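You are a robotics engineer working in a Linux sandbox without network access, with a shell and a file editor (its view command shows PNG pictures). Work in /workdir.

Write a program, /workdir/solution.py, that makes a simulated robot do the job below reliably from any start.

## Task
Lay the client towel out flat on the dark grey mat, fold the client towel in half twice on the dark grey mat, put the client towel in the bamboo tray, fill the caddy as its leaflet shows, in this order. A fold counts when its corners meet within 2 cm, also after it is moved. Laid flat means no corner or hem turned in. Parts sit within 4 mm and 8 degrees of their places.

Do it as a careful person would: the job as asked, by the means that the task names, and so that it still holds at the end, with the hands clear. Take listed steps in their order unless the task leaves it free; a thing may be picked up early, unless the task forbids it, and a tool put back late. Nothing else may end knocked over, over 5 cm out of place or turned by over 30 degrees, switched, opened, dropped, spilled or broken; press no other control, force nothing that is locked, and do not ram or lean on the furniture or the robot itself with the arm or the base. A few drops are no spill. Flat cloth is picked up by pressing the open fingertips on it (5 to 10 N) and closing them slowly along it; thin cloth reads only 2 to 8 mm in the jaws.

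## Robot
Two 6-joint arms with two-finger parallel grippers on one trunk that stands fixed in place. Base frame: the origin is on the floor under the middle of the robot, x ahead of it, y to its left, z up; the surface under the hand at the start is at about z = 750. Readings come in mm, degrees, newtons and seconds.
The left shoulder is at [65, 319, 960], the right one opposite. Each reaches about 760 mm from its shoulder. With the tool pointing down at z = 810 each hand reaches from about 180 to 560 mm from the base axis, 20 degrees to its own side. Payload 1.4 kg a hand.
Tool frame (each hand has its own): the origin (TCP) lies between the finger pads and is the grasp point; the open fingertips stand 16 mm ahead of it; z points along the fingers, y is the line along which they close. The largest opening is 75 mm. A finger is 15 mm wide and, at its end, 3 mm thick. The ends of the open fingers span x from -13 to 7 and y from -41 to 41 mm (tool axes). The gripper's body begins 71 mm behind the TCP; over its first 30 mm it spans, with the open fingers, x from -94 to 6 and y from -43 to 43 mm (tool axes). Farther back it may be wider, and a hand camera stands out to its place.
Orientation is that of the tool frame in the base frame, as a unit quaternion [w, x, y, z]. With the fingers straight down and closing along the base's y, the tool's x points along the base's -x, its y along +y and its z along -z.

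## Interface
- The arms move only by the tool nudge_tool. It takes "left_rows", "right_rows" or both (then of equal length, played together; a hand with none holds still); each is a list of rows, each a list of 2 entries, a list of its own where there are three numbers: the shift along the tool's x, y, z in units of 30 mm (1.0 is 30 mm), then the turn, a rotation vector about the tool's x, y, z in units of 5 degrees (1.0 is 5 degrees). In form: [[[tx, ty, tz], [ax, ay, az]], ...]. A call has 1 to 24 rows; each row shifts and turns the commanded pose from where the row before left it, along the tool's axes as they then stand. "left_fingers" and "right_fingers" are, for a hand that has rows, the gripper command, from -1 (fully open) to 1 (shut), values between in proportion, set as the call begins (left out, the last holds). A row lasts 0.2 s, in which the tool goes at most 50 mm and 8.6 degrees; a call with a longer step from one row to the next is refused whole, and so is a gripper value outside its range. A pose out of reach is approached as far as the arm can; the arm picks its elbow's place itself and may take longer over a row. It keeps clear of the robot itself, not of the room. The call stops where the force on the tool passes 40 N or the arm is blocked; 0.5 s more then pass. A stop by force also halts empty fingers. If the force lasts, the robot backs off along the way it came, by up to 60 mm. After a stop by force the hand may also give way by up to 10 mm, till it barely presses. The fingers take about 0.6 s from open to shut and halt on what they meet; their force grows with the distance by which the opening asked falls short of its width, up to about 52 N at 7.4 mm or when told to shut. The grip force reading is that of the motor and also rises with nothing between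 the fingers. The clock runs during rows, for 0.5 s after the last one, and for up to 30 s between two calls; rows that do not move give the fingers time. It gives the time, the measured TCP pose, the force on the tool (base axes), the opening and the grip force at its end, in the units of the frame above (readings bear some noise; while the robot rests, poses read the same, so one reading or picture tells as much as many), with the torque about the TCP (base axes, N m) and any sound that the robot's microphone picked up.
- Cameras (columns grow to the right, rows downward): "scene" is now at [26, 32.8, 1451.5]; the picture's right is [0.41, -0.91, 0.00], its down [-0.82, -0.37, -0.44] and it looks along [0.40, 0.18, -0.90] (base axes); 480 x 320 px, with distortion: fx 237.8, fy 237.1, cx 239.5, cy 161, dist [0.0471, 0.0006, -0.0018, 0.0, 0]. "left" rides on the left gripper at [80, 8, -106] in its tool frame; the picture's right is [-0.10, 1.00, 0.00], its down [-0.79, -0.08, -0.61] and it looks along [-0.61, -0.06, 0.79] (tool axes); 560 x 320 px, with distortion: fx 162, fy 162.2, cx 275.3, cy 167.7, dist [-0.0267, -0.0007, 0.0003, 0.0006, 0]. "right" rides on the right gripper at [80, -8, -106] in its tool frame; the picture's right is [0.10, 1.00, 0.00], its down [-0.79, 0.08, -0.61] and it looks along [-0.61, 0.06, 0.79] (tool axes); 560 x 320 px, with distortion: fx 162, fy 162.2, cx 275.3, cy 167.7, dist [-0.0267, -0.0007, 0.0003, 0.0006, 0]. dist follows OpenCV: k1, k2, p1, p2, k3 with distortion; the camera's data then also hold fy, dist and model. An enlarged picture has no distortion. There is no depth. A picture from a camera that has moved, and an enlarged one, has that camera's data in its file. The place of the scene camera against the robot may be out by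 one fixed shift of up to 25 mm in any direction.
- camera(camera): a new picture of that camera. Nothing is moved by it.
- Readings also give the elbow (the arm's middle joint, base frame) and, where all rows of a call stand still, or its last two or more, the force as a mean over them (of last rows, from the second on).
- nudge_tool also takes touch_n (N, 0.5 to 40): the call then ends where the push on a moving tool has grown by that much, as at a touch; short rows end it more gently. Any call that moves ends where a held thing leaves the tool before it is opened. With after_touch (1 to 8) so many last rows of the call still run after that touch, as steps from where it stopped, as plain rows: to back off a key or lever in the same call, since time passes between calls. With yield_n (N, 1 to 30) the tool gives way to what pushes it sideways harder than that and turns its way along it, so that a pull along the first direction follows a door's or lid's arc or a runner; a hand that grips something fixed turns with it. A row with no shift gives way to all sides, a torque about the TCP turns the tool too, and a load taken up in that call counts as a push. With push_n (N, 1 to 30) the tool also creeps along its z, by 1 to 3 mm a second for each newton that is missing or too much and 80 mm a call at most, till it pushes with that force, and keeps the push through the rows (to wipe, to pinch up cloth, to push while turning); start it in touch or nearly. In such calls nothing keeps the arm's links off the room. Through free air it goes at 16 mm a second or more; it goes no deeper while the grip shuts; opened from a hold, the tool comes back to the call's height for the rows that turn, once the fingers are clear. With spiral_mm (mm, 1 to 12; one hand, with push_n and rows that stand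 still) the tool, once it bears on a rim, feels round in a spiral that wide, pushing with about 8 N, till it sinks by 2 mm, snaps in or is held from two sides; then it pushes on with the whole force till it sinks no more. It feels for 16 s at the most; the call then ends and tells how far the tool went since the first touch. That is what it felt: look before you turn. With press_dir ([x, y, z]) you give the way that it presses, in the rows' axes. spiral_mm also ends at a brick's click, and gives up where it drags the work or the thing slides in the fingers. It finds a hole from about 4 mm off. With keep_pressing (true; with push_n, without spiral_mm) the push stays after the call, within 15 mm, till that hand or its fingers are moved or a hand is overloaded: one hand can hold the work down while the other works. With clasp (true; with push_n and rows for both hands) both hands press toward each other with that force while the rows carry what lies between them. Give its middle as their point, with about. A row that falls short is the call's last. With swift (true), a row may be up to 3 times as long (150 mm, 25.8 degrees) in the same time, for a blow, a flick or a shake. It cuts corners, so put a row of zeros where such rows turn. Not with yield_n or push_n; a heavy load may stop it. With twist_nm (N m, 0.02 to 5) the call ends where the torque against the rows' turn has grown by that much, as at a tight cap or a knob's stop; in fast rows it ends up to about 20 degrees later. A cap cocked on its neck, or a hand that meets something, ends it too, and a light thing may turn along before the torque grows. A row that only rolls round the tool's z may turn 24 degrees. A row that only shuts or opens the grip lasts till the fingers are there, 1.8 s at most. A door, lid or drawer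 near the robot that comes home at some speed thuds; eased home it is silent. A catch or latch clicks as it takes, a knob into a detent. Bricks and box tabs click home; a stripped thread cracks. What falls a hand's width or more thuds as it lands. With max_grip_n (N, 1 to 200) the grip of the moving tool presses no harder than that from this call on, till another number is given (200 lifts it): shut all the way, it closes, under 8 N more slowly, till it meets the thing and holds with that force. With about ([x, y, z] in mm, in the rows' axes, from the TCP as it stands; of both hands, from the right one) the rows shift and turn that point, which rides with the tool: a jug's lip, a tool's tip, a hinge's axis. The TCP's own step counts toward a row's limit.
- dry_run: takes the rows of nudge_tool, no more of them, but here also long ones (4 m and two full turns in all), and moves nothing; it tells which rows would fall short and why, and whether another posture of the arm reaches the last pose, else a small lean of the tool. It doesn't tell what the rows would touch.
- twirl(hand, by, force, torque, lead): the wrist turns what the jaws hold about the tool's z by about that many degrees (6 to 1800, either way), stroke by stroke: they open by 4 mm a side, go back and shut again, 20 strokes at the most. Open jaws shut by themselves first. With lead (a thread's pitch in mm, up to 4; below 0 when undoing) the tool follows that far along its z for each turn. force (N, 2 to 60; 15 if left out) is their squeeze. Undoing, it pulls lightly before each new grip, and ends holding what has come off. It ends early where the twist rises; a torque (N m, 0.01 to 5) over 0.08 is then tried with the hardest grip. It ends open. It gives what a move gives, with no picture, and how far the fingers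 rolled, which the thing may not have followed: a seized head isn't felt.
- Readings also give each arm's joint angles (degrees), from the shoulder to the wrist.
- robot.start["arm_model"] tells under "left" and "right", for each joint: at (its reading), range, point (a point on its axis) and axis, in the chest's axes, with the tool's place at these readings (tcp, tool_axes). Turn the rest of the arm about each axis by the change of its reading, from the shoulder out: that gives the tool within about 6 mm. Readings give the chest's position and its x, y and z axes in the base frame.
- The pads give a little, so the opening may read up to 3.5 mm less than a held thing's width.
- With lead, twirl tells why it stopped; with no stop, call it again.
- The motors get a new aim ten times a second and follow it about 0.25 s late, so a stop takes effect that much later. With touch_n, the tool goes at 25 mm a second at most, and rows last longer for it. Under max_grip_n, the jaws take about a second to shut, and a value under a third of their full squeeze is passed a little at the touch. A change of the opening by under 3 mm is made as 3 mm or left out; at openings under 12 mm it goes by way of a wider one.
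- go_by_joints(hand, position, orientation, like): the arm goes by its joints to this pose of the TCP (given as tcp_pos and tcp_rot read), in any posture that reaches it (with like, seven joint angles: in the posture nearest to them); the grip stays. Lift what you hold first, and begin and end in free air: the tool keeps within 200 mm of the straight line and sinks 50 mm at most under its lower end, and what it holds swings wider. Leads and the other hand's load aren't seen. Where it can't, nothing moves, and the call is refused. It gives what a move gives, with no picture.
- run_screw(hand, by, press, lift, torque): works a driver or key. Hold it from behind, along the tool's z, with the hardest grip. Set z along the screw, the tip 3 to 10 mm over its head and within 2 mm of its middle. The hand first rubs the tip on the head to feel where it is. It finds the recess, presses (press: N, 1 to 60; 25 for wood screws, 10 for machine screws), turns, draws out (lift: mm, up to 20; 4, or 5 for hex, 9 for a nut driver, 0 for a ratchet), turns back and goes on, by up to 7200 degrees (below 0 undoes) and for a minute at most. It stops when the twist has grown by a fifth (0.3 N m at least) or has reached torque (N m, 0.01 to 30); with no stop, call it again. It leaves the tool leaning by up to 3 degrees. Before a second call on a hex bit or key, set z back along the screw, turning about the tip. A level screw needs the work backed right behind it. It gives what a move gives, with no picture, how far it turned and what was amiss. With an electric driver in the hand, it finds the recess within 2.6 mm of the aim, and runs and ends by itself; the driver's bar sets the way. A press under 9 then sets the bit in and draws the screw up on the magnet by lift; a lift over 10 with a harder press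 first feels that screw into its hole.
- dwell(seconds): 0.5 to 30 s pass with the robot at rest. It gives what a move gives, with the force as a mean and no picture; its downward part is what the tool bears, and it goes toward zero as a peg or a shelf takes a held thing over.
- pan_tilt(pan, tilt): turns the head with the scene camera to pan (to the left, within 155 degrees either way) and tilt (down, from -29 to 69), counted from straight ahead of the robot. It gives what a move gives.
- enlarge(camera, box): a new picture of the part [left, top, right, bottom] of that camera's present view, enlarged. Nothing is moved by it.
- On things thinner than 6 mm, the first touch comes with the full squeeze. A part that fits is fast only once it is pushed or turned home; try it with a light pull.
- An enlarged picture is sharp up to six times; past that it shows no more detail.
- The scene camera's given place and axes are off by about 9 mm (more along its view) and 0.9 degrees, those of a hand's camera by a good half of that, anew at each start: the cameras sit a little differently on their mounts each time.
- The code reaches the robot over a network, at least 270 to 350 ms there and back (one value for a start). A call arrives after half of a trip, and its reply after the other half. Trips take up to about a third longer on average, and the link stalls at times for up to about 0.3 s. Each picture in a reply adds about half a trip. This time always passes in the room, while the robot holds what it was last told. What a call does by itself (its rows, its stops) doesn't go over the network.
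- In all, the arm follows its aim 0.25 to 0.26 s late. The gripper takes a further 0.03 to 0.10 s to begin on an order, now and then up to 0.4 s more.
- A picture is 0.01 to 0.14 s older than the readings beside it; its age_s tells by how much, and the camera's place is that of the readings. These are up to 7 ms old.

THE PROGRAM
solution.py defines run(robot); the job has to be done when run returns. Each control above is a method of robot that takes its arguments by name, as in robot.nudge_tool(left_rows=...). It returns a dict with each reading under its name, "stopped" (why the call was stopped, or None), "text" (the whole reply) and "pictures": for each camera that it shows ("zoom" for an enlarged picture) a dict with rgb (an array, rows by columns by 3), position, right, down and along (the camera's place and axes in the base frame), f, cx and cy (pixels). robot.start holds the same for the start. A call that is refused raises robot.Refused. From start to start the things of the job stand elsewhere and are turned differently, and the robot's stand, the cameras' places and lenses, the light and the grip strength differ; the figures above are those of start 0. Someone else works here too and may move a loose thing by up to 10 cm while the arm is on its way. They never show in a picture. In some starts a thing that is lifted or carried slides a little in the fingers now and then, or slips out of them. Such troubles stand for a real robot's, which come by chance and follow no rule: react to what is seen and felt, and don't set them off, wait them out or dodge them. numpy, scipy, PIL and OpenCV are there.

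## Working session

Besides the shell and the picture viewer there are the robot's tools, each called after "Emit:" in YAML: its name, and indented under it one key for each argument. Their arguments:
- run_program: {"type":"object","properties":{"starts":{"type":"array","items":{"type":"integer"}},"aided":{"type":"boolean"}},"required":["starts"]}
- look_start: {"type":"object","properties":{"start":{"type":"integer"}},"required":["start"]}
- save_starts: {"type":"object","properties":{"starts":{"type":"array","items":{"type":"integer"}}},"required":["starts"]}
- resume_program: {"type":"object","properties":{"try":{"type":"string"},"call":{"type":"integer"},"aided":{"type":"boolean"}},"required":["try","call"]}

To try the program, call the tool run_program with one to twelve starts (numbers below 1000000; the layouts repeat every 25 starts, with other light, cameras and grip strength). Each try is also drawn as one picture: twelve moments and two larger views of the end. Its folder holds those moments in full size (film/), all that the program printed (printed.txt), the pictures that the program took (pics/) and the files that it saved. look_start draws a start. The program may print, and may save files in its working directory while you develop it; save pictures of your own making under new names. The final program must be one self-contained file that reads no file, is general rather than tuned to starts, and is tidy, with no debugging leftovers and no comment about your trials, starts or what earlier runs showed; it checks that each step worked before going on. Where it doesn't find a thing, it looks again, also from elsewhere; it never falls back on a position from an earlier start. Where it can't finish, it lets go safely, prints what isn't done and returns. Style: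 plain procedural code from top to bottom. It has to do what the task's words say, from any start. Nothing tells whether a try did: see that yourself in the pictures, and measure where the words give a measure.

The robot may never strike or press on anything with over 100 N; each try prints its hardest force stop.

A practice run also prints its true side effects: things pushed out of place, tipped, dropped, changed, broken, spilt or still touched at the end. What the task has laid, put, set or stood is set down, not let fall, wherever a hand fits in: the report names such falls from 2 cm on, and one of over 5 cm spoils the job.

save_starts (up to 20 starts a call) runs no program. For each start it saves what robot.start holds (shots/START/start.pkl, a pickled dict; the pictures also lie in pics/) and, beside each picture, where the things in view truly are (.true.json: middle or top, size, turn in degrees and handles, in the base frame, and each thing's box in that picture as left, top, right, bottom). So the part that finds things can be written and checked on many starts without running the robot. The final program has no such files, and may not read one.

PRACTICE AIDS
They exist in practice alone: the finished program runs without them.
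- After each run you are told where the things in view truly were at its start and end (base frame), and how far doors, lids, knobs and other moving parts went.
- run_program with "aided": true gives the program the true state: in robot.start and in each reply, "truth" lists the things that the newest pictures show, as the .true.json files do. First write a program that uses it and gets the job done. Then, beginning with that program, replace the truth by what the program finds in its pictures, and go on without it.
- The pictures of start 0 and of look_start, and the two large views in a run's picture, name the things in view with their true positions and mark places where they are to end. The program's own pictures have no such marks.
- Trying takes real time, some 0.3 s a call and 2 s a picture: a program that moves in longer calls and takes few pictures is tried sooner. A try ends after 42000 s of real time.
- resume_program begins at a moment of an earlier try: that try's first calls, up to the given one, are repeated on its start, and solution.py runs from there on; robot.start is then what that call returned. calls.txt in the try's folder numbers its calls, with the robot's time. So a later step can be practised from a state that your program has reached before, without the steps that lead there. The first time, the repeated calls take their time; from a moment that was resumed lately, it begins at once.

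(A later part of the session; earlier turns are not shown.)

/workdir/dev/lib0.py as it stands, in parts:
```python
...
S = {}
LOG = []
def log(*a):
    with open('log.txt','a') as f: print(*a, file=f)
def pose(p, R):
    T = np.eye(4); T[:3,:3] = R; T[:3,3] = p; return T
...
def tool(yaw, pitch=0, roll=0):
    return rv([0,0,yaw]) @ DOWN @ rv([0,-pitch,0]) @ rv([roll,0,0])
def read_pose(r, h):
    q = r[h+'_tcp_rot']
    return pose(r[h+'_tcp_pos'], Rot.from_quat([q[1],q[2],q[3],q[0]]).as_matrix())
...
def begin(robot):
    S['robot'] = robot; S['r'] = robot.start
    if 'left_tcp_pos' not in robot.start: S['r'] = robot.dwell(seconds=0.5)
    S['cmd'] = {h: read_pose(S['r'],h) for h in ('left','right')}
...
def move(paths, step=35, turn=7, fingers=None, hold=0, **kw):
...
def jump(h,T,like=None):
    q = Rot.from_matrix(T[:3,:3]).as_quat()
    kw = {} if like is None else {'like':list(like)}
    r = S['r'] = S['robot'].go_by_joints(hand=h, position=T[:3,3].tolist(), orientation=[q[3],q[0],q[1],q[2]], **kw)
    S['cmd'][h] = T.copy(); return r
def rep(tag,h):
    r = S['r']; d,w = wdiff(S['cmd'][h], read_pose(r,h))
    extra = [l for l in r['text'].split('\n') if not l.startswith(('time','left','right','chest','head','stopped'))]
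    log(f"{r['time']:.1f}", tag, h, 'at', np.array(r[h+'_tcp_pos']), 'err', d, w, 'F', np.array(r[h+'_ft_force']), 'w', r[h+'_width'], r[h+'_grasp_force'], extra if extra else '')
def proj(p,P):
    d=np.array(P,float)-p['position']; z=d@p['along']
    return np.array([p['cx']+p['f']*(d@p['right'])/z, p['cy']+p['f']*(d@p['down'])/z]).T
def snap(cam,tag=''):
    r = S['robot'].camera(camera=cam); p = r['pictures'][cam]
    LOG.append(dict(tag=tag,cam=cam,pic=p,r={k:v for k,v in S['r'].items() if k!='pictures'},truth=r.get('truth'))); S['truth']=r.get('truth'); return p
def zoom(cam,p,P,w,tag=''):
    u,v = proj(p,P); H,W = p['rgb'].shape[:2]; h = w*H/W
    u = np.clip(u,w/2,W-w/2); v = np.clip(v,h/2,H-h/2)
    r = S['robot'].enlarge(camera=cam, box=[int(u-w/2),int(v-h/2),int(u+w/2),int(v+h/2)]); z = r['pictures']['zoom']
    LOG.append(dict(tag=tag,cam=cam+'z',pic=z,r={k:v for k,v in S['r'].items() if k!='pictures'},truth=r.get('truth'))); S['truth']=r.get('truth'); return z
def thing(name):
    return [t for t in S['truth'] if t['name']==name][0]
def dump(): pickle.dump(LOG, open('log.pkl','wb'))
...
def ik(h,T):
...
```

View /workdir/my/a.png

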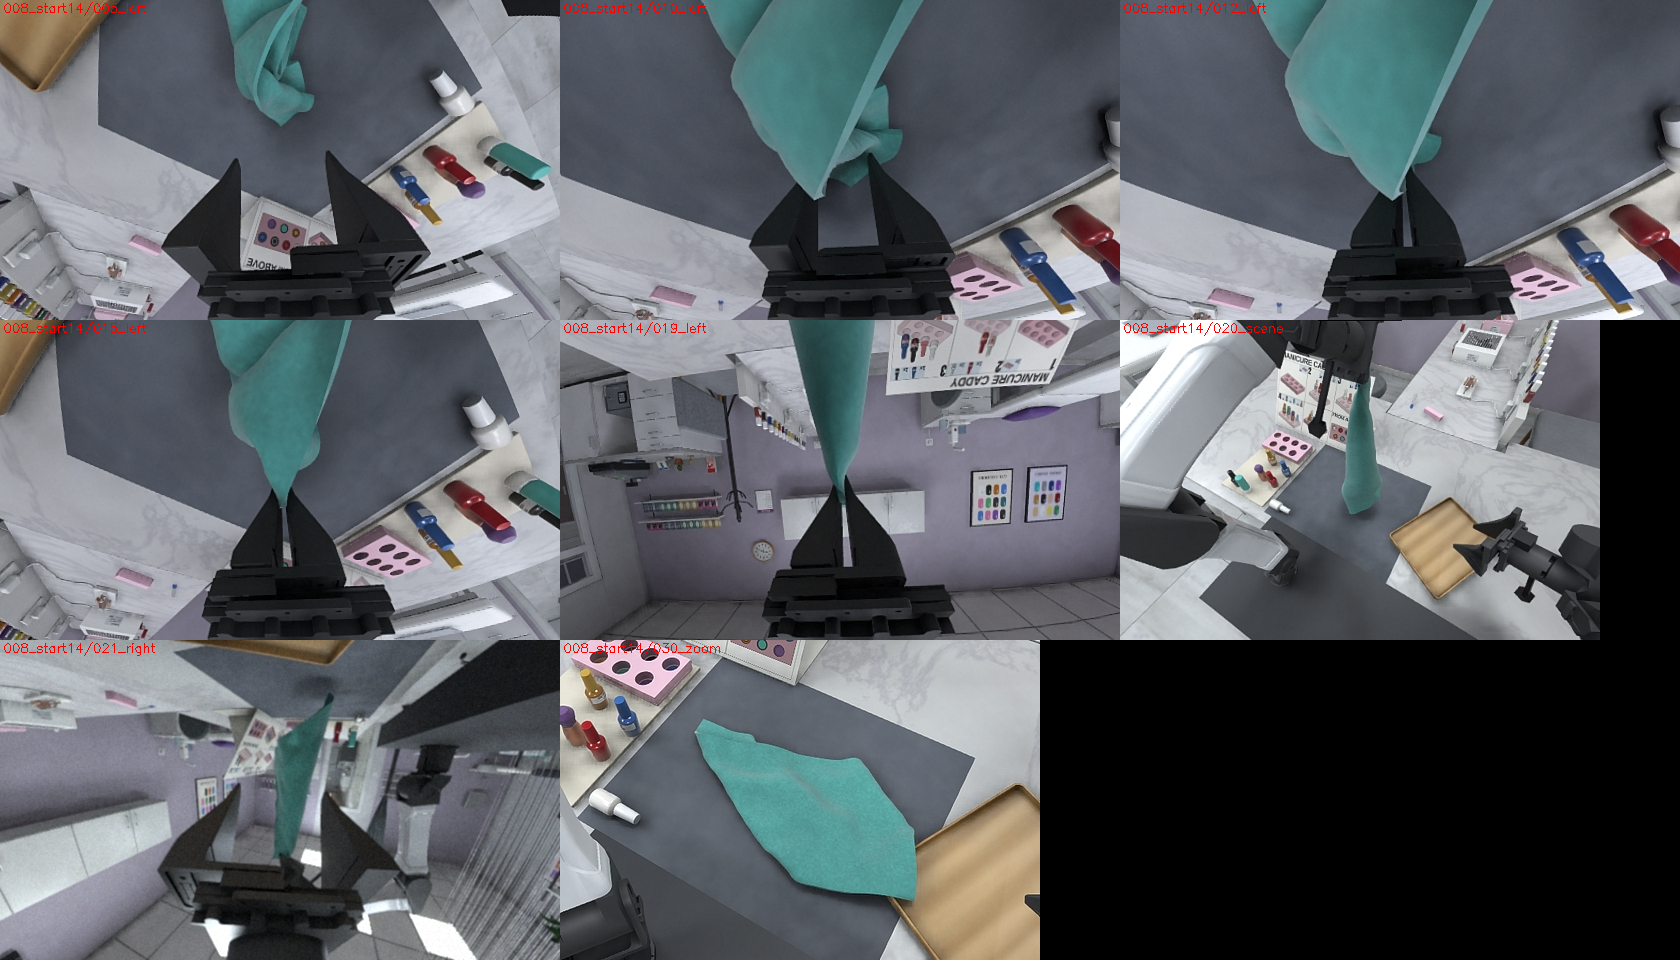

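```bash
cd /workdir; cat > dev/e5.py <<'E'
def run(robot):
    begin(robot); t0=time.time()
    LOG.append(dict(tag='start',cam='none',r={k:v for k,v in robot.start.items() if k!='pictures'}))
    jump('right',pose([250,-330,980],tool(0,0)))
    jump('left',pose([60,620,980],tool(90,0)))
    robot.pan_tilt(pan=32,tilt=56)
    p=snap('scene','base')
    C=np.array(thing('manicure caddy')['centre'])+[0,0,12]
    zoom('scene',p,[380,250,750],p['f']*0.95,'mat'); zoom('scene',p,C,80,'caddy'); zoom('scene',p,[370,-50,750],p['f']*.7,'tray'); zoom('scene',p,thing('caddy leaflet')['centre'] if any(t['name']=='caddy leaflet' for t in S['truth']) else [680,570,850],130,'leaf')
    for h,P in (('left',[(380,560,930,35,0),(300,300,920,0,0),(380,330,900,-70,0),(380,170,900,60,0),(500,250,900,0,15)]),
                ('right',[(300,-20,920,20,0),(280,110,900,20,10),(330,130,900,90,25),(450,130,900,50,35)])):
        for k,(x,y,z,a,b) in enumerate(P):
            T=pose([x,y,z],tool(a,b)); log(ik(h,T))
            move({h:T},hold=3); rep('p',h)
            p=snap(h,'sweep')
            if k==1:
                zoom(h,p,(T@[0,0,0,1])[:3],170,'f75')
                move({h:T},hold=3,fingers=0.4)
                zoom(h,p,(T@[0,0,0,1])[:3],170,'f22')
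                move({h:T},hold=1,fingers=-1)
        if h=='left': move({h:pose([400,400,950],tool(0,0))})
    jump('right',pose([380,20,1000],tool(90,53)))
    move({'right':S['cmd']['right']},hold=3)
    p=snap('right','side'); zoom('right',p,[410,400,1060],200,'side')
    move({'left':pose([400,400,950],tool(90,0))},hold=3)
    zoom('right',p,[400,400,1060],200,'front')
    dump()
    log(time.time()-t0)
E
cat dev/lib0.py dev/e5.py > solution.py
```

```text
(no output)
```

Emit:
run_program:
  starts: [8,9,10,13,17,19]
  aided: true

```text
start 8: the program ran to its end; ended at 63 s after 41 calls; force stops 0; side effects: none; picture: runs/009_start8/film.png
truly, at the start (base frame, mm): client towel middle [295.0, 214.0, 779.0], its own corners [[227.0, 134.0, 753.0], [308.0, 243.0, 753.0], [414.0, 310.0, 753.0], [214.0, 134.0, 781.0]], 20% lying open; dark grey mat top [380.0, 250.0, 750.0], turned -90.0 degrees; bamboo tray top [394.0, 2.0, 754.0], turned -70.0 degrees; manicure caddy middle [498.0, 623.0, 770.0], turned 103.0 degrees; base coat bottle middle [205.0, 758.0, 764.0], turned -180.0 degrees; cherry polish bottle middle [332.0, 683.0, 797.0], turned 128.0 degrees; top coat bottle middle [388.0, 570.0, 797.0], turned -9.0 degrees; nail prep bottle middle [200.0, 591.0, 797.0], turned 81.0 degrees; small oil bottle middle [281.0, 583.0, 797.0], turned 21.0 degrees; hand cream tube middle [283.0, 525.0, 800.0], turned -65.0 degrees; nail dusting brush middle [368.0, 464.0, 765.0], turned 175.0 degrees; bamboo tray middle [394.0, 2.0, 760.0], turned -70.0 degrees; caddy board middle [350.0, 602.0, 754.0], turned -90.0 degrees
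truly, at the end (base frame, mm): client towel middle [295.0, 214.0, 779.0], its own corners [[227.0, 134.0, 753.0], [308.0, 243.0, 753.0], [414.0, 310.0, 753.0], [214.0, 134.0, 781.0]], 20% lying open; dark grey mat top [380.0, 250.0, 750.0], turned -90.0 degrees; bamboo tray top [394.0, 2.0, 754.0], turned -70.0 degrees; manicure caddy middle [498.0, 623.0, 770.0], turned 103.0 degrees; base coat bottle middle [205.0, 758.0, 764.0], turned -180.0 degrees; cherry polish bottle middle [332.0, 683.0, 797.0], turned 128.0 degrees; top coat bottle middle [388.0, 570.0, 797.0], turned -9.0 degrees; nail prep bottle middle [200.0, 591.0, 797.0], turned 81.0 degrees; hand cream tube middle [283.0, 525.0, 800.0], turned -65.0 degrees; nail dusting brush middle [368.0, 464.0, 765.0], turned 175.0 degrees; bamboo tray middle [394.0, 2.0, 760.0], turned -70.0 degrees; caddy board middle [350.0, 602.0, 754.0], turned -90.0 degrees; caddy leaflet middle [764.0, 562.0, 883.0], turned -79.0 degrees

start 9: the program ran to its end; ended at 61 s after 41 calls; force stops 0; side effects: none; picture: runs/009_start9/film.png
truly, at the start (base frame, mm): client towel middle [300.0, 162.0, 778.0], its own corners [[223.0, 94.0, 753.0], [318.0, 191.0, 753.0], [424.0, 236.0, 753.0], [208.0, 112.0, 773.0]], 18% lying open; dark grey mat top [380.0, 150.0, 750.0], turned -90.0 degrees; bamboo tray top [333.0, -106.0, 754.0], turned -94.0 degrees; manicure caddy middle [488.0, 493.0, 770.0], turned -94.0 degrees; base coat bottle middle [348.0, 523.0, 797.0], turned 9.0 degrees; cherry polish bottle middle [383.0, 418.0, 797.0], turned -44.0 degrees; top coat bottle middle [337.0, 591.0, 797.0], turned 151.0 degrees; nail prep bottle middle [389.0, 588.0, 797.0], turned 160.0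 degrees; small oil bottle middle [270.0, 578.0, 797.0], turned 111.0 degrees; hand cream tube middle [313.0, 426.0, 800.0], turned 48.0 degrees; nail dusting brush middle [241.0, 522.0, 796.0], turned 92.0 degrees; bamboo tray middle [333.0, -106.0, 760.0], turned -94.0 degrees; caddy board middle [388.0, 501.0, 754.0], turned -94.0 degrees
truly, at the end (base frame, mm): client towel middle [300.0, 162.0, 778.0], its own corners [[223.0, 94.0, 753.0], [318.0, 191.0, 753.0], [424.0, 236.0, 753.0], [208.0, 112.0, 773.0]], 18% lying open; dark grey mat top [380.0, 150.0, 750.0], turned -90.0 degrees; bamboo tray top [333.0, -106.0, 754.0], turned -94.0 degrees; manicure caddy middle [488.0, 493.0, 770.0], turned -94.0 degrees; base coat bottle middle [348.0, 523.0, 797.0], turned 9.0 degrees; cherry polish bottle middle [383.0, 418.0, 797.0], turned -44.0 degrees; top coat bottle middle [337.0, 591.0, 797.0], turned 151.0 degrees; nail prep bottle middle [389.0, 588.0, 797.0], turned 160.0 degrees; small oil bottle middle [270.0, 578.0, 797.0], turned 111.0 degrees; hand cream tube middle [313.0, 426.0, 800.0], turned 48.0 degrees; nail dusting brush middle [241.0, 522.0, 796.0], turned 92.0 degrees; caddy board middle [388.0, 501.0, 754.0], turned -94.0 degrees; bamboo tray middle [333.0, -106.0, 760.0], turned -94.0 degrees; caddy leaflet middle [687.0, 545.0, 883.0], turned -93.0 degrees

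start 10: the program ran to its end; ended at 62 s after 41 calls; force stops 0; side effects: none; picture: runs/009_start10/film.png
truly, at the start (base frame, mm): client towel middle [309.0, 183.0, 777.0], its own corners [[229.0, 120.0, 753.0], [328.0, 210.0, 753.0], [427.0, 261.0, 753.0], [213.0, 136.0, 775.0]], 17% lying open; dark grey mat top [380.0, 250.0, 750.0], turned -90.0 degrees; bamboo tray top [398.0, -73.0, 754.0], turned -110.0 degrees; manicure caddy middle [461.0, 533.0, 770.0], turned 87.0 degrees; base coat bottle middle [217.0, 643.0, 797.0], turned 117.0 degrees; cherry polish bottle middle [458.0, 716.0, 764.0], turned -9.0 degrees; top coat bottle middle [214.0, 496.0, 797.0], turned -59.0 degrees; nail prep bottle middle [261.0, 566.0, 797.0], turned -73.0 degrees; small oil bottle middle [307.0, 670.0, 797.0], turned -111.0 degrees; hand cream tube middle [204.0, 586.0, 800.0], turned 97.0 degrees; nail dusting brush middle [361.0, 507.0, 796.0], turned -178.0 degrees; bamboo tray middle [398.0, -73.0, 760.0], turned -110.0 degrees; caddy board middle [359.0, 577.0, 754.0], turned -97.0 degrees
truly, at the end (base frame, mm): client towel middle [309.0, 183.0, 777.0], its own corners [[229.0, 120.0, 753.0], [328.0, 210.0, 753.0], [427.0, 261.0, 753.0], [213.0, 136.0, 775.0]], 17% lying open; dark grey mat top [380.0, 250.0, 750.0], turned -90.0 degrees; bamboo tray top [398.0, -73.0, 754.0], turned -110.0 degrees; manicure caddy middle [461.0, 533.0, 770.0], turned 87.0 degrees; base coat bottle middle [217.0, 643.0, 797.0], turned 117.0 degrees; cherry polish bottle middle [458.0, 716.0, 764.0], turned -9.0 degrees; top coat bottle middle [214.0, 496.0, 797.0], turned -59.0 degrees; nail prep bottle middle [261.0, 566.0, 797.0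], turned -73.0 degrees; small oil bottle middle [307.0, 670.0, 797.0], turned -111.0 degrees; hand cream tube middle [204.0, 586.0, 800.0], turned 97.0 degrees; nail dusting brush middle [361.0, 507.0, 796.0], turned -178.0 degrees; bamboo tray middle [398.0, -73.0, 760.0], turned -110.0 degrees; caddy board middle [359.0, 577.0, 754.0], turned -97.0 degrees; caddy leaflet middle [754.0, 566.0, 883.0], turned -108.0 degrees

start 13: the program ran to its end; ended at 62 s after 41 calls; force stops 0; side effects: none; picture: runs/009_start13/film.png
truly, at the start (base frame, mm): client towel middle [329.0, 176.0, 779.0], its own corners [[227.0, 159.0, 753.0], [357.0, 186.0, 753.0], [467.0, 171.0, 753.0], [226.0, 172.0, 792.0]], 18% lying open; dark grey mat top [380.0, 250.0, 750.0], turned -90.0 degrees; bamboo tray top [365.0, -53.0, 754.0], turned -79.0 degrees; manicure caddy middle [439.0, 519.0, 770.0], turned -1.0 degrees; base coat bottle middle [339.0, 772.0, 789.0], turned -161.0 degrees; cherry polish bottle middle [208.0, 588.0, 797.0], turned -90.0 degrees; top coat bottle middle [410.0, 627.0, 797.0], turned -39.0 degrees; nail prep bottle middle [556.0, 616.0, 780.0], turned -20.0 degrees; small oil bottle middle [280.0, 756.0, 764.0], turned -1.0 degrees; hand cream tube middle [281.0, 438.0, 763.0], turned -174.0 degrees; nail dusting brush middle [319.0, 635.0, 796.0], turned 147.0 degrees; bamboo tray middle [365.0, -53.0, 760.0], turned -79.0 degrees; caddy board middle [355.0, 600.0, 754.0], turned -90.0 degrees
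truly, at the end (base frame, mm): client towel middle [329.0, 176.0, 779.0], its own corners [[227.0, 159.0, 753.0], [357.0, 186.0, 753.0], [467.0, 171.0, 753.0], [226.0, 172.0, 792.0]], 18% lying open; dark grey mat top [380.0, 250.0, 750.0], turned -90.0 degrees; bamboo tray top [365.0, -53.0, 754.0], turned -79.0 degrees; manicure caddy middle [439.0, 519.0, 770.0], turned -1.0 degrees; base coat bottle middle [339.0, 772.0, 789.0], turned -161.0 degrees; cherry polish bottle middle [208.0, 588.0, 797.0], turned -90.0 degrees; top coat bottle middle [410.0, 627.0, 797.0], turned -39.0 degrees; nail prep bottle middle [556.0, 616.0, 780.0], turned -20.0 degrees; small oil bottle middle [280.0, 756.0, 764.0], turned -1.0 degrees; hand cream tube middle [281.0, 438.0, 763.0], turned -174.0 degrees; nail dusting brush middle [319.0, 635.0, 796.0], turned 147.0 degrees; bamboo tray middle [365.0, -53.0, 760.0], turned -79.0 degrees; caddy board middle [355.0, 600.0, 754.0], turned -90.0 degrees; caddy leaflet middle [671.0, 627.0, 883.0], turned -94.0 degrees

start 17: the program ran to its end; ended at 66 s after 41 calls; force stops 0; side effects: none; picture: runs/009_start17/film.png
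truly, at the start (base frame, mm): client towel middle [327.0, 131.0, 778.0], its own corners [[224.0, 110.0, 753.0], [354.0, 141.0, 753.0], [470.0, 123.0, 753.0], [219.0, 128.0, 789.0]], 19% lying open; dark grey mat top [380.0, 250.0, 750.0], turned -90.0 degrees; bamboo tray top [374.0, -67.0, 754.0], turned -67.0 degrees; manicure caddy middle [428.0, 552.0, 770.0], turned 90.0 degrees; base coat bottle middle [334.0, 585.0, 797.0], turned 132.0 degrees; cherry polish bottle middle [570.0, 556.0, 764.0], turned -89.0 degrees; top coat bottle middle [578.0, 636.0, 764.0], turned -93.0 degrees; nail prep bottle middle [200.0, 621.0, 797.0], turned -100.0 degrees; small oil bottle middle [336.0, 515.0, 797.0], turned -139.0 degrees; hand cream tube middle [316.0, 767.0, 763.0], turned -5.0 degrees; nail dusting brush middle [332.0, 683.0, 796.0], turned -88.0 degrees; bamboo tray middle [374.0, -67.0, 760.0], turned -67.0 degrees; caddy board middle [355.0, 600.0, 754.0], turned -90.0 degrees
truly, at the end (base frame, mm): client towel middle [327.0, 131.0, 778.0], its own corners [[224.0, 110.0, 753.0], [354.0, 141.0, 753.0], [470.0, 123.0, 753.0], [219.0, 128.0, 789.0]], 19% lying open; dark grey mat top [380.0, 250.0, 750.0], turned -90.0 degrees; bamboo tray top [374.0, -67.0, 754.0], turned -67.0 degrees; manicure caddy middle [428.0, 552.0, 770.0], turned 90.0 degrees; base coat bottle middle [334.0, 585.0, 797.0], turned 132.0 degrees; cherry polish bottle middle [570.0, 556.0, 764.0], turned -89.0 degrees; top coat bottle middle [578.0, 636.0, 764.0], turned -93.0 degrees; nail prep bottle middle [200.0, 621.0, 797.0], turned -100.0 degrees; small oil bottle middle [336.0, 515.0, 797.0], turned -139.0 degrees; nail dusting brush middle [332.0, 683.0, 796.0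], turned -88.0 degrees; bamboo tray middle [374.0, -67.0, 760.0], turned -67.0 degrees; caddy board middle [355.0, 600.0, 754.0], turned -90.0 degrees; caddy leaflet middle [732.0, 541.0, 883.0], turned -94.0 degrees

start 19: the program ran to its end; ended at 62 s after 41 calls; force stops 0; side effects: none; picture: runs/009_start19/film.png
truly, at the start (base frame, mm): client towel middle [301.0, 191.0, 779.0], its own corners [[218.0, 129.0, 753.0], [320.0, 218.0, 753.0], [421.0, 263.0, 753.0], [203.0, 151.0, 786.0]], 18% lying open; dark grey mat top [380.0, 250.0, 750.0], turned -90.0 degrees; bamboo tray top [317.0, -33.0, 754.0], turned -87.0 degrees; manicure caddy middle [462.0, 565.0, 770.0], turned -92.0 degrees; base coat bottle middle [234.0, 579.0, 797.0], turned 126.0 degrees; cherry polish bottle middle [332.0, 500.0, 797.0], turned 130.0 degrees; top coat bottle middle [462.0, 762.0, 764.0], turned -179.0 degrees; nail prep bottle middle [321.0, 690.0, 797.0], turned 47.0 degrees; small oil bottle middle [210.0, 632.0, 797.0], turned -153.0 degrees; hand cream tube middle [360.0, 575.0, 800.0], turned 8.0 degrees; nail dusting brush middle [219.0, 511.0, 796.0], turned -141.0 degrees; bamboo tray middle [317.0, -33.0, 760.0], turned -87.0 degrees; caddy board middle [366.0, 600.0, 754.0], turned -88.0 degrees
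truly, at the end (base frame, mm): client towel middle [301.0, 191.0, 779.0], its own corners [[218.0, 129.0, 753.0], [320.0, 218.0, 753.0], [421.0, 263.0, 753.0], [203.0, 151.0, 786.0]], 18% lying open; dark grey mat top [380.0, 250.0, 750.0], turned -90.0 degrees; bamboo tray top [317.0, -33.0, 754.0], turned -87.0 degrees; manicure caddy middle [462.0, 565.0, 770.0], turned -92.0 degrees; base coat bottle middle [234.0, 579.0, 797.0], turned 126.0 degrees; cherry polish bottle middle [332.0, 500.0, 797.0], turned 130.0 degrees; top coat bottle middle [462.0, 762.0, 764.0], turned -179.0 degrees; nail prep bottle middle [321.0, 690.0, 797.0], turned 47.0 degrees; small oil bottle middle [210.0, 632.0, 797.0], turned -153.0 degrees; hand cream tube middle [360.0, 575.0, 800.0], turned 8.0 degrees; nail dusting brush middle [219.0, 511.0, 796.0], turned -141.0 degrees; bamboo tray middle [317.0, -33.0, 760.0], turned -87.0 degrees; caddy board middle [366.0, 600.0, 754.0], turned -88.0 degrees; caddy leaflet middle [673.0, 665.0, 883.0], turned -82.0 degrees
```

```bash
cd /workdir; cut -c1-130 runs/009_start19/log.txt; tail -qn1 runs/009*/log.txt; python3 - <<'E'
import pickle,cv2,numpy as np
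L=pickle.load(open('runs/009_start19/log.pkl','rb'))[1:]
ims=[]
for e in L:
    m=np.zeros((320,560,3),np.uint8); i=e['pic']['rgb'][:320,:560,::-1]; m[:i.shape[0],:i.shape[1]]=i; cv2.putText(m,e['cam']+' '+e['tag'],(3,12),0,.5,(0,0,255)); ims.append(m)
ims=[ims[i] for i in (1,6,7,9,10,11,13,16,17,18,19,20)]
cv2.imwrite('my/a.png',np.vstack([np.hstack(ims[3*r:3*r+3]) for r in range(4)]))
E
```

```text
(array([-38.7,  44.5,  54.2,  81.3,  90. ,  -3.7]), np.float64(6.700381316633468))
10.1 p left at [380.4 560.4 929.2] err [ 0.4  0.4 -0.8] [ 0.1 -0.3  0.6] F [-5.3 -4.8 -1.3] w 75.0 0.1 
(array([ -0. ,   4.3, 113.8,  61.8,  90. ,  -0. ]), np.float64(26.18356349399007))
13.6 p left at [298.2 299.7 921. ] err [-1.8 -0.3  1. ] [-0.2  0.5 -0.5] F [ 3.4 -0.8  0.4] w 75.0 0.1 
(array([  2. ,  16.2, 104.3,  59.4,  90. , -68. ]), np.float64(28.59183401254134))
22.4 p left at [377.9 328.6 901.6] err [-2.1 -1.4  1.6] [-0.2  0.4  0.5] F [-1.9  0.2  1.1] w 75.0 0.0 
(array([15. , 20.2, 99.1, 60.7, 90. , 75. ]), np.float64(27.252563044744242))
28.1 p left at [378.8 171.  900.2] err [-1.2  1.   0.2] [-0.1  0.6 -0.5] F [ 1.2  0.1 -1.2] w 75.0 0.0 
(array([ 6.5, 35.5, 75.4, 54.2, 91.7,  6.3]), np.float64(33.798871816871426))
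31.8 p left at [496.7 250.2 903.1] err [-3.3  0.2  3.1] [0.2 0.3 0.6] F [-5.3  0.4 -0.5] w 75.0 0.1 
(array([46.3, 31.2, 78.3, 70.5, 90. , 26.3]), np.float64(17.518018215642286))
37.8 p right at [300.2 -18.8 919.2] err [ 0.2  1.2 -0.8] [ 0.5 -0.3  0.5] F [-3.4 -3.8 -1.1] w 75.0 0.0 
(array([60.6, 47.4, 54.9, 70. , 96.5, 40.2]), np.float64(17.971277332692722))
40.5 p right at [281.1 111.  900.9] err [1.1 1.  0.9] [0.5 0.2 0.3] F [-3.6 -6.9 -1.2] w 75.0 0.0 
(array([ 56. ,  44.1,  62.2,  52.6,  76.3, -31.5]), np.float64(35.394970822166705))
49.2 p right at [330.1 129.6 901. ] err [ 0.1 -0.4  1. ] [-0.3 -0.2 -0.6] F [-2.2 -1.7  1.2] w 75.0 0.1 
(array([47.5, 51.5, 52.7, 40.8, 88.6, -2. ]), np.float64(29.44018532485552))
52.5 p right at [446.3 127.9 900.7] err [-3.7 -2.1  0.7] [-0.3  0.2  0.6] F [1.7 2.  1.6] w 75.0 0.1 
44.07661986351013
44.37578511238098
44.640018463134766
45.42544102668762
44.07661986351013
44.66679549217224
43.645878314971924
```

View /workdir/my/a.png

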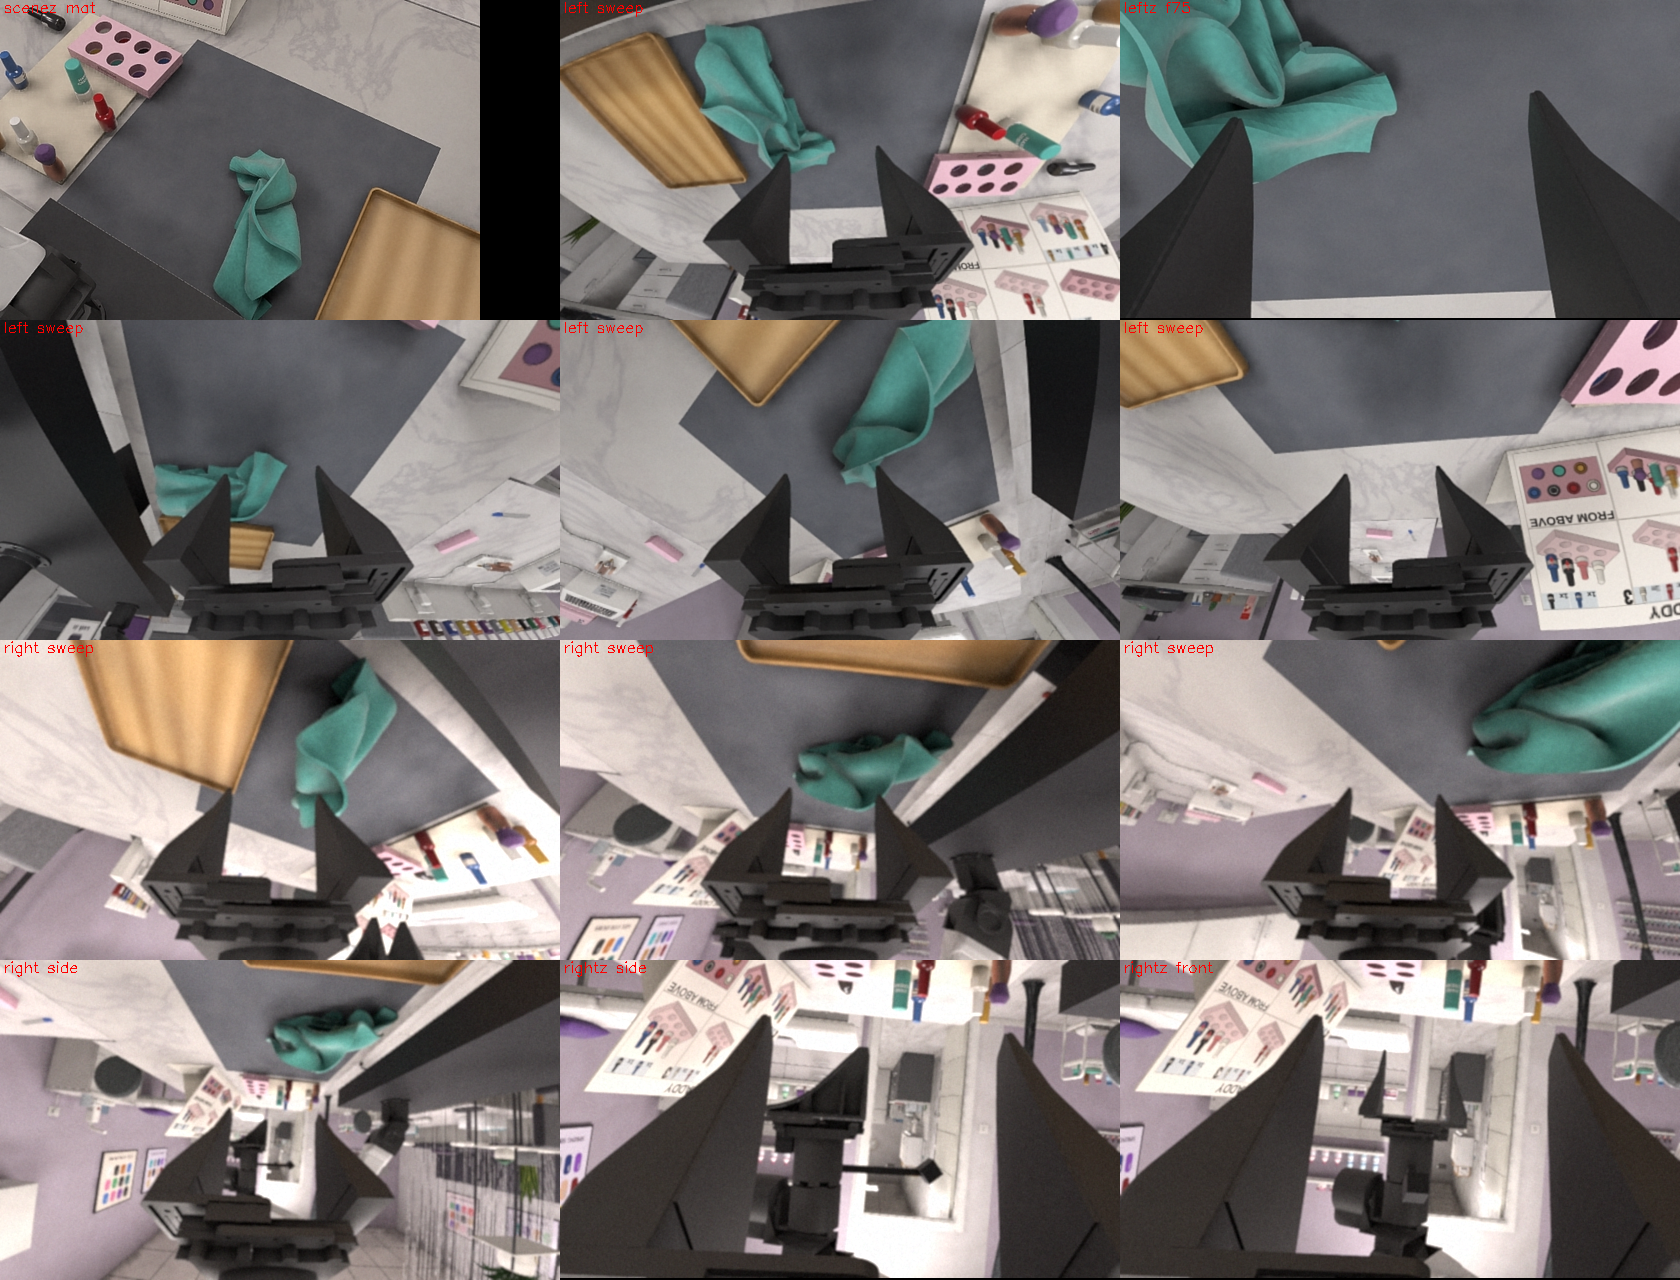

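```bash
cd /workdir; python3 - <<'E'
import sys; sys.path.insert(0,'dev')
from lib0 import *
import json
L=pickle.load(open('runs/009_start9/log.pkl','rb'))[1:]
ims=[]
for e,ax in ((L[19],0),(L[20],1)):
    T=read_pose(e['r'],'left'); a,z=np.meshgrid(np.arange(-130,130,.5),np.arange(-260,40,.5))
    P=np.zeros(a.shape+(3,)); P[...,ax]=a; P[...,2]=z
    u=proj(e['pic'],P.reshape(-1,3)@T[:3,:3].T+T[:3,3]).reshape(a.shape+(2,)).astype(np.float32)
    m=cv2.remap((255*(e['pic']['rgb'][...,::-1]/255.)**.6).astype(np.uint8),u[...,0],u[...,1],cv2.INTER_CUBIC)
    for v in range(-120,130,20): cv2.line(m,((v+130)*2,0),((v+130)*2,600),(0,0,255) if v==0 else (0,160,0),1)
    for v in range(-260,40,20): cv2.line(m,(0,(v+260)*2),(520,(v+260)*2),(0,0,255) if v%100==0 else (0,160,0),1)
    ims.append(m)
L=pickle.load(open('runs/009_start13/log.pkl','rb'))[1:]
ims.append(np.vstack([L[2]['pic']['rgb'][:300,:,::-1],L[4]['pic']['rgb'][20:320,:,::-1]]))
cv2.imwrite('my/a.png',np.hstack(ims))
print([t for t in L[2]['truth'] if 'prep' in t['name'] or 'leaf' in t['name']])
for i in range(25):
    T={}
    for c in ['scene','left','right']:
        for t in json.load(open(f'/workdir/shots/{i}/pics/000_{c}.true.json'))['things']: T[t['name']]=t
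    print(i,[(n[:8],t['tilt']) for n,t in T.items() if t.get('tilt',0) not in (0,89,90,91,92)],T['caddy leaflet']['centre'][:2],T['caddy leaflet']['yaw'],end='; ')
E
```

```text
[{'name': 'nail prep bottle', 'centre': [556.0, 616.0, 780.0], 'size': [29.0, 29.0, 78.0], 'yaw': -20.0, 'tilt': 62, 'foot_top_z': [747.0, 813.0]}]Traceback (most recent call last):
  File "<stdin>", line 22, in <module>
KeyError: 'caddy leaflet'
```

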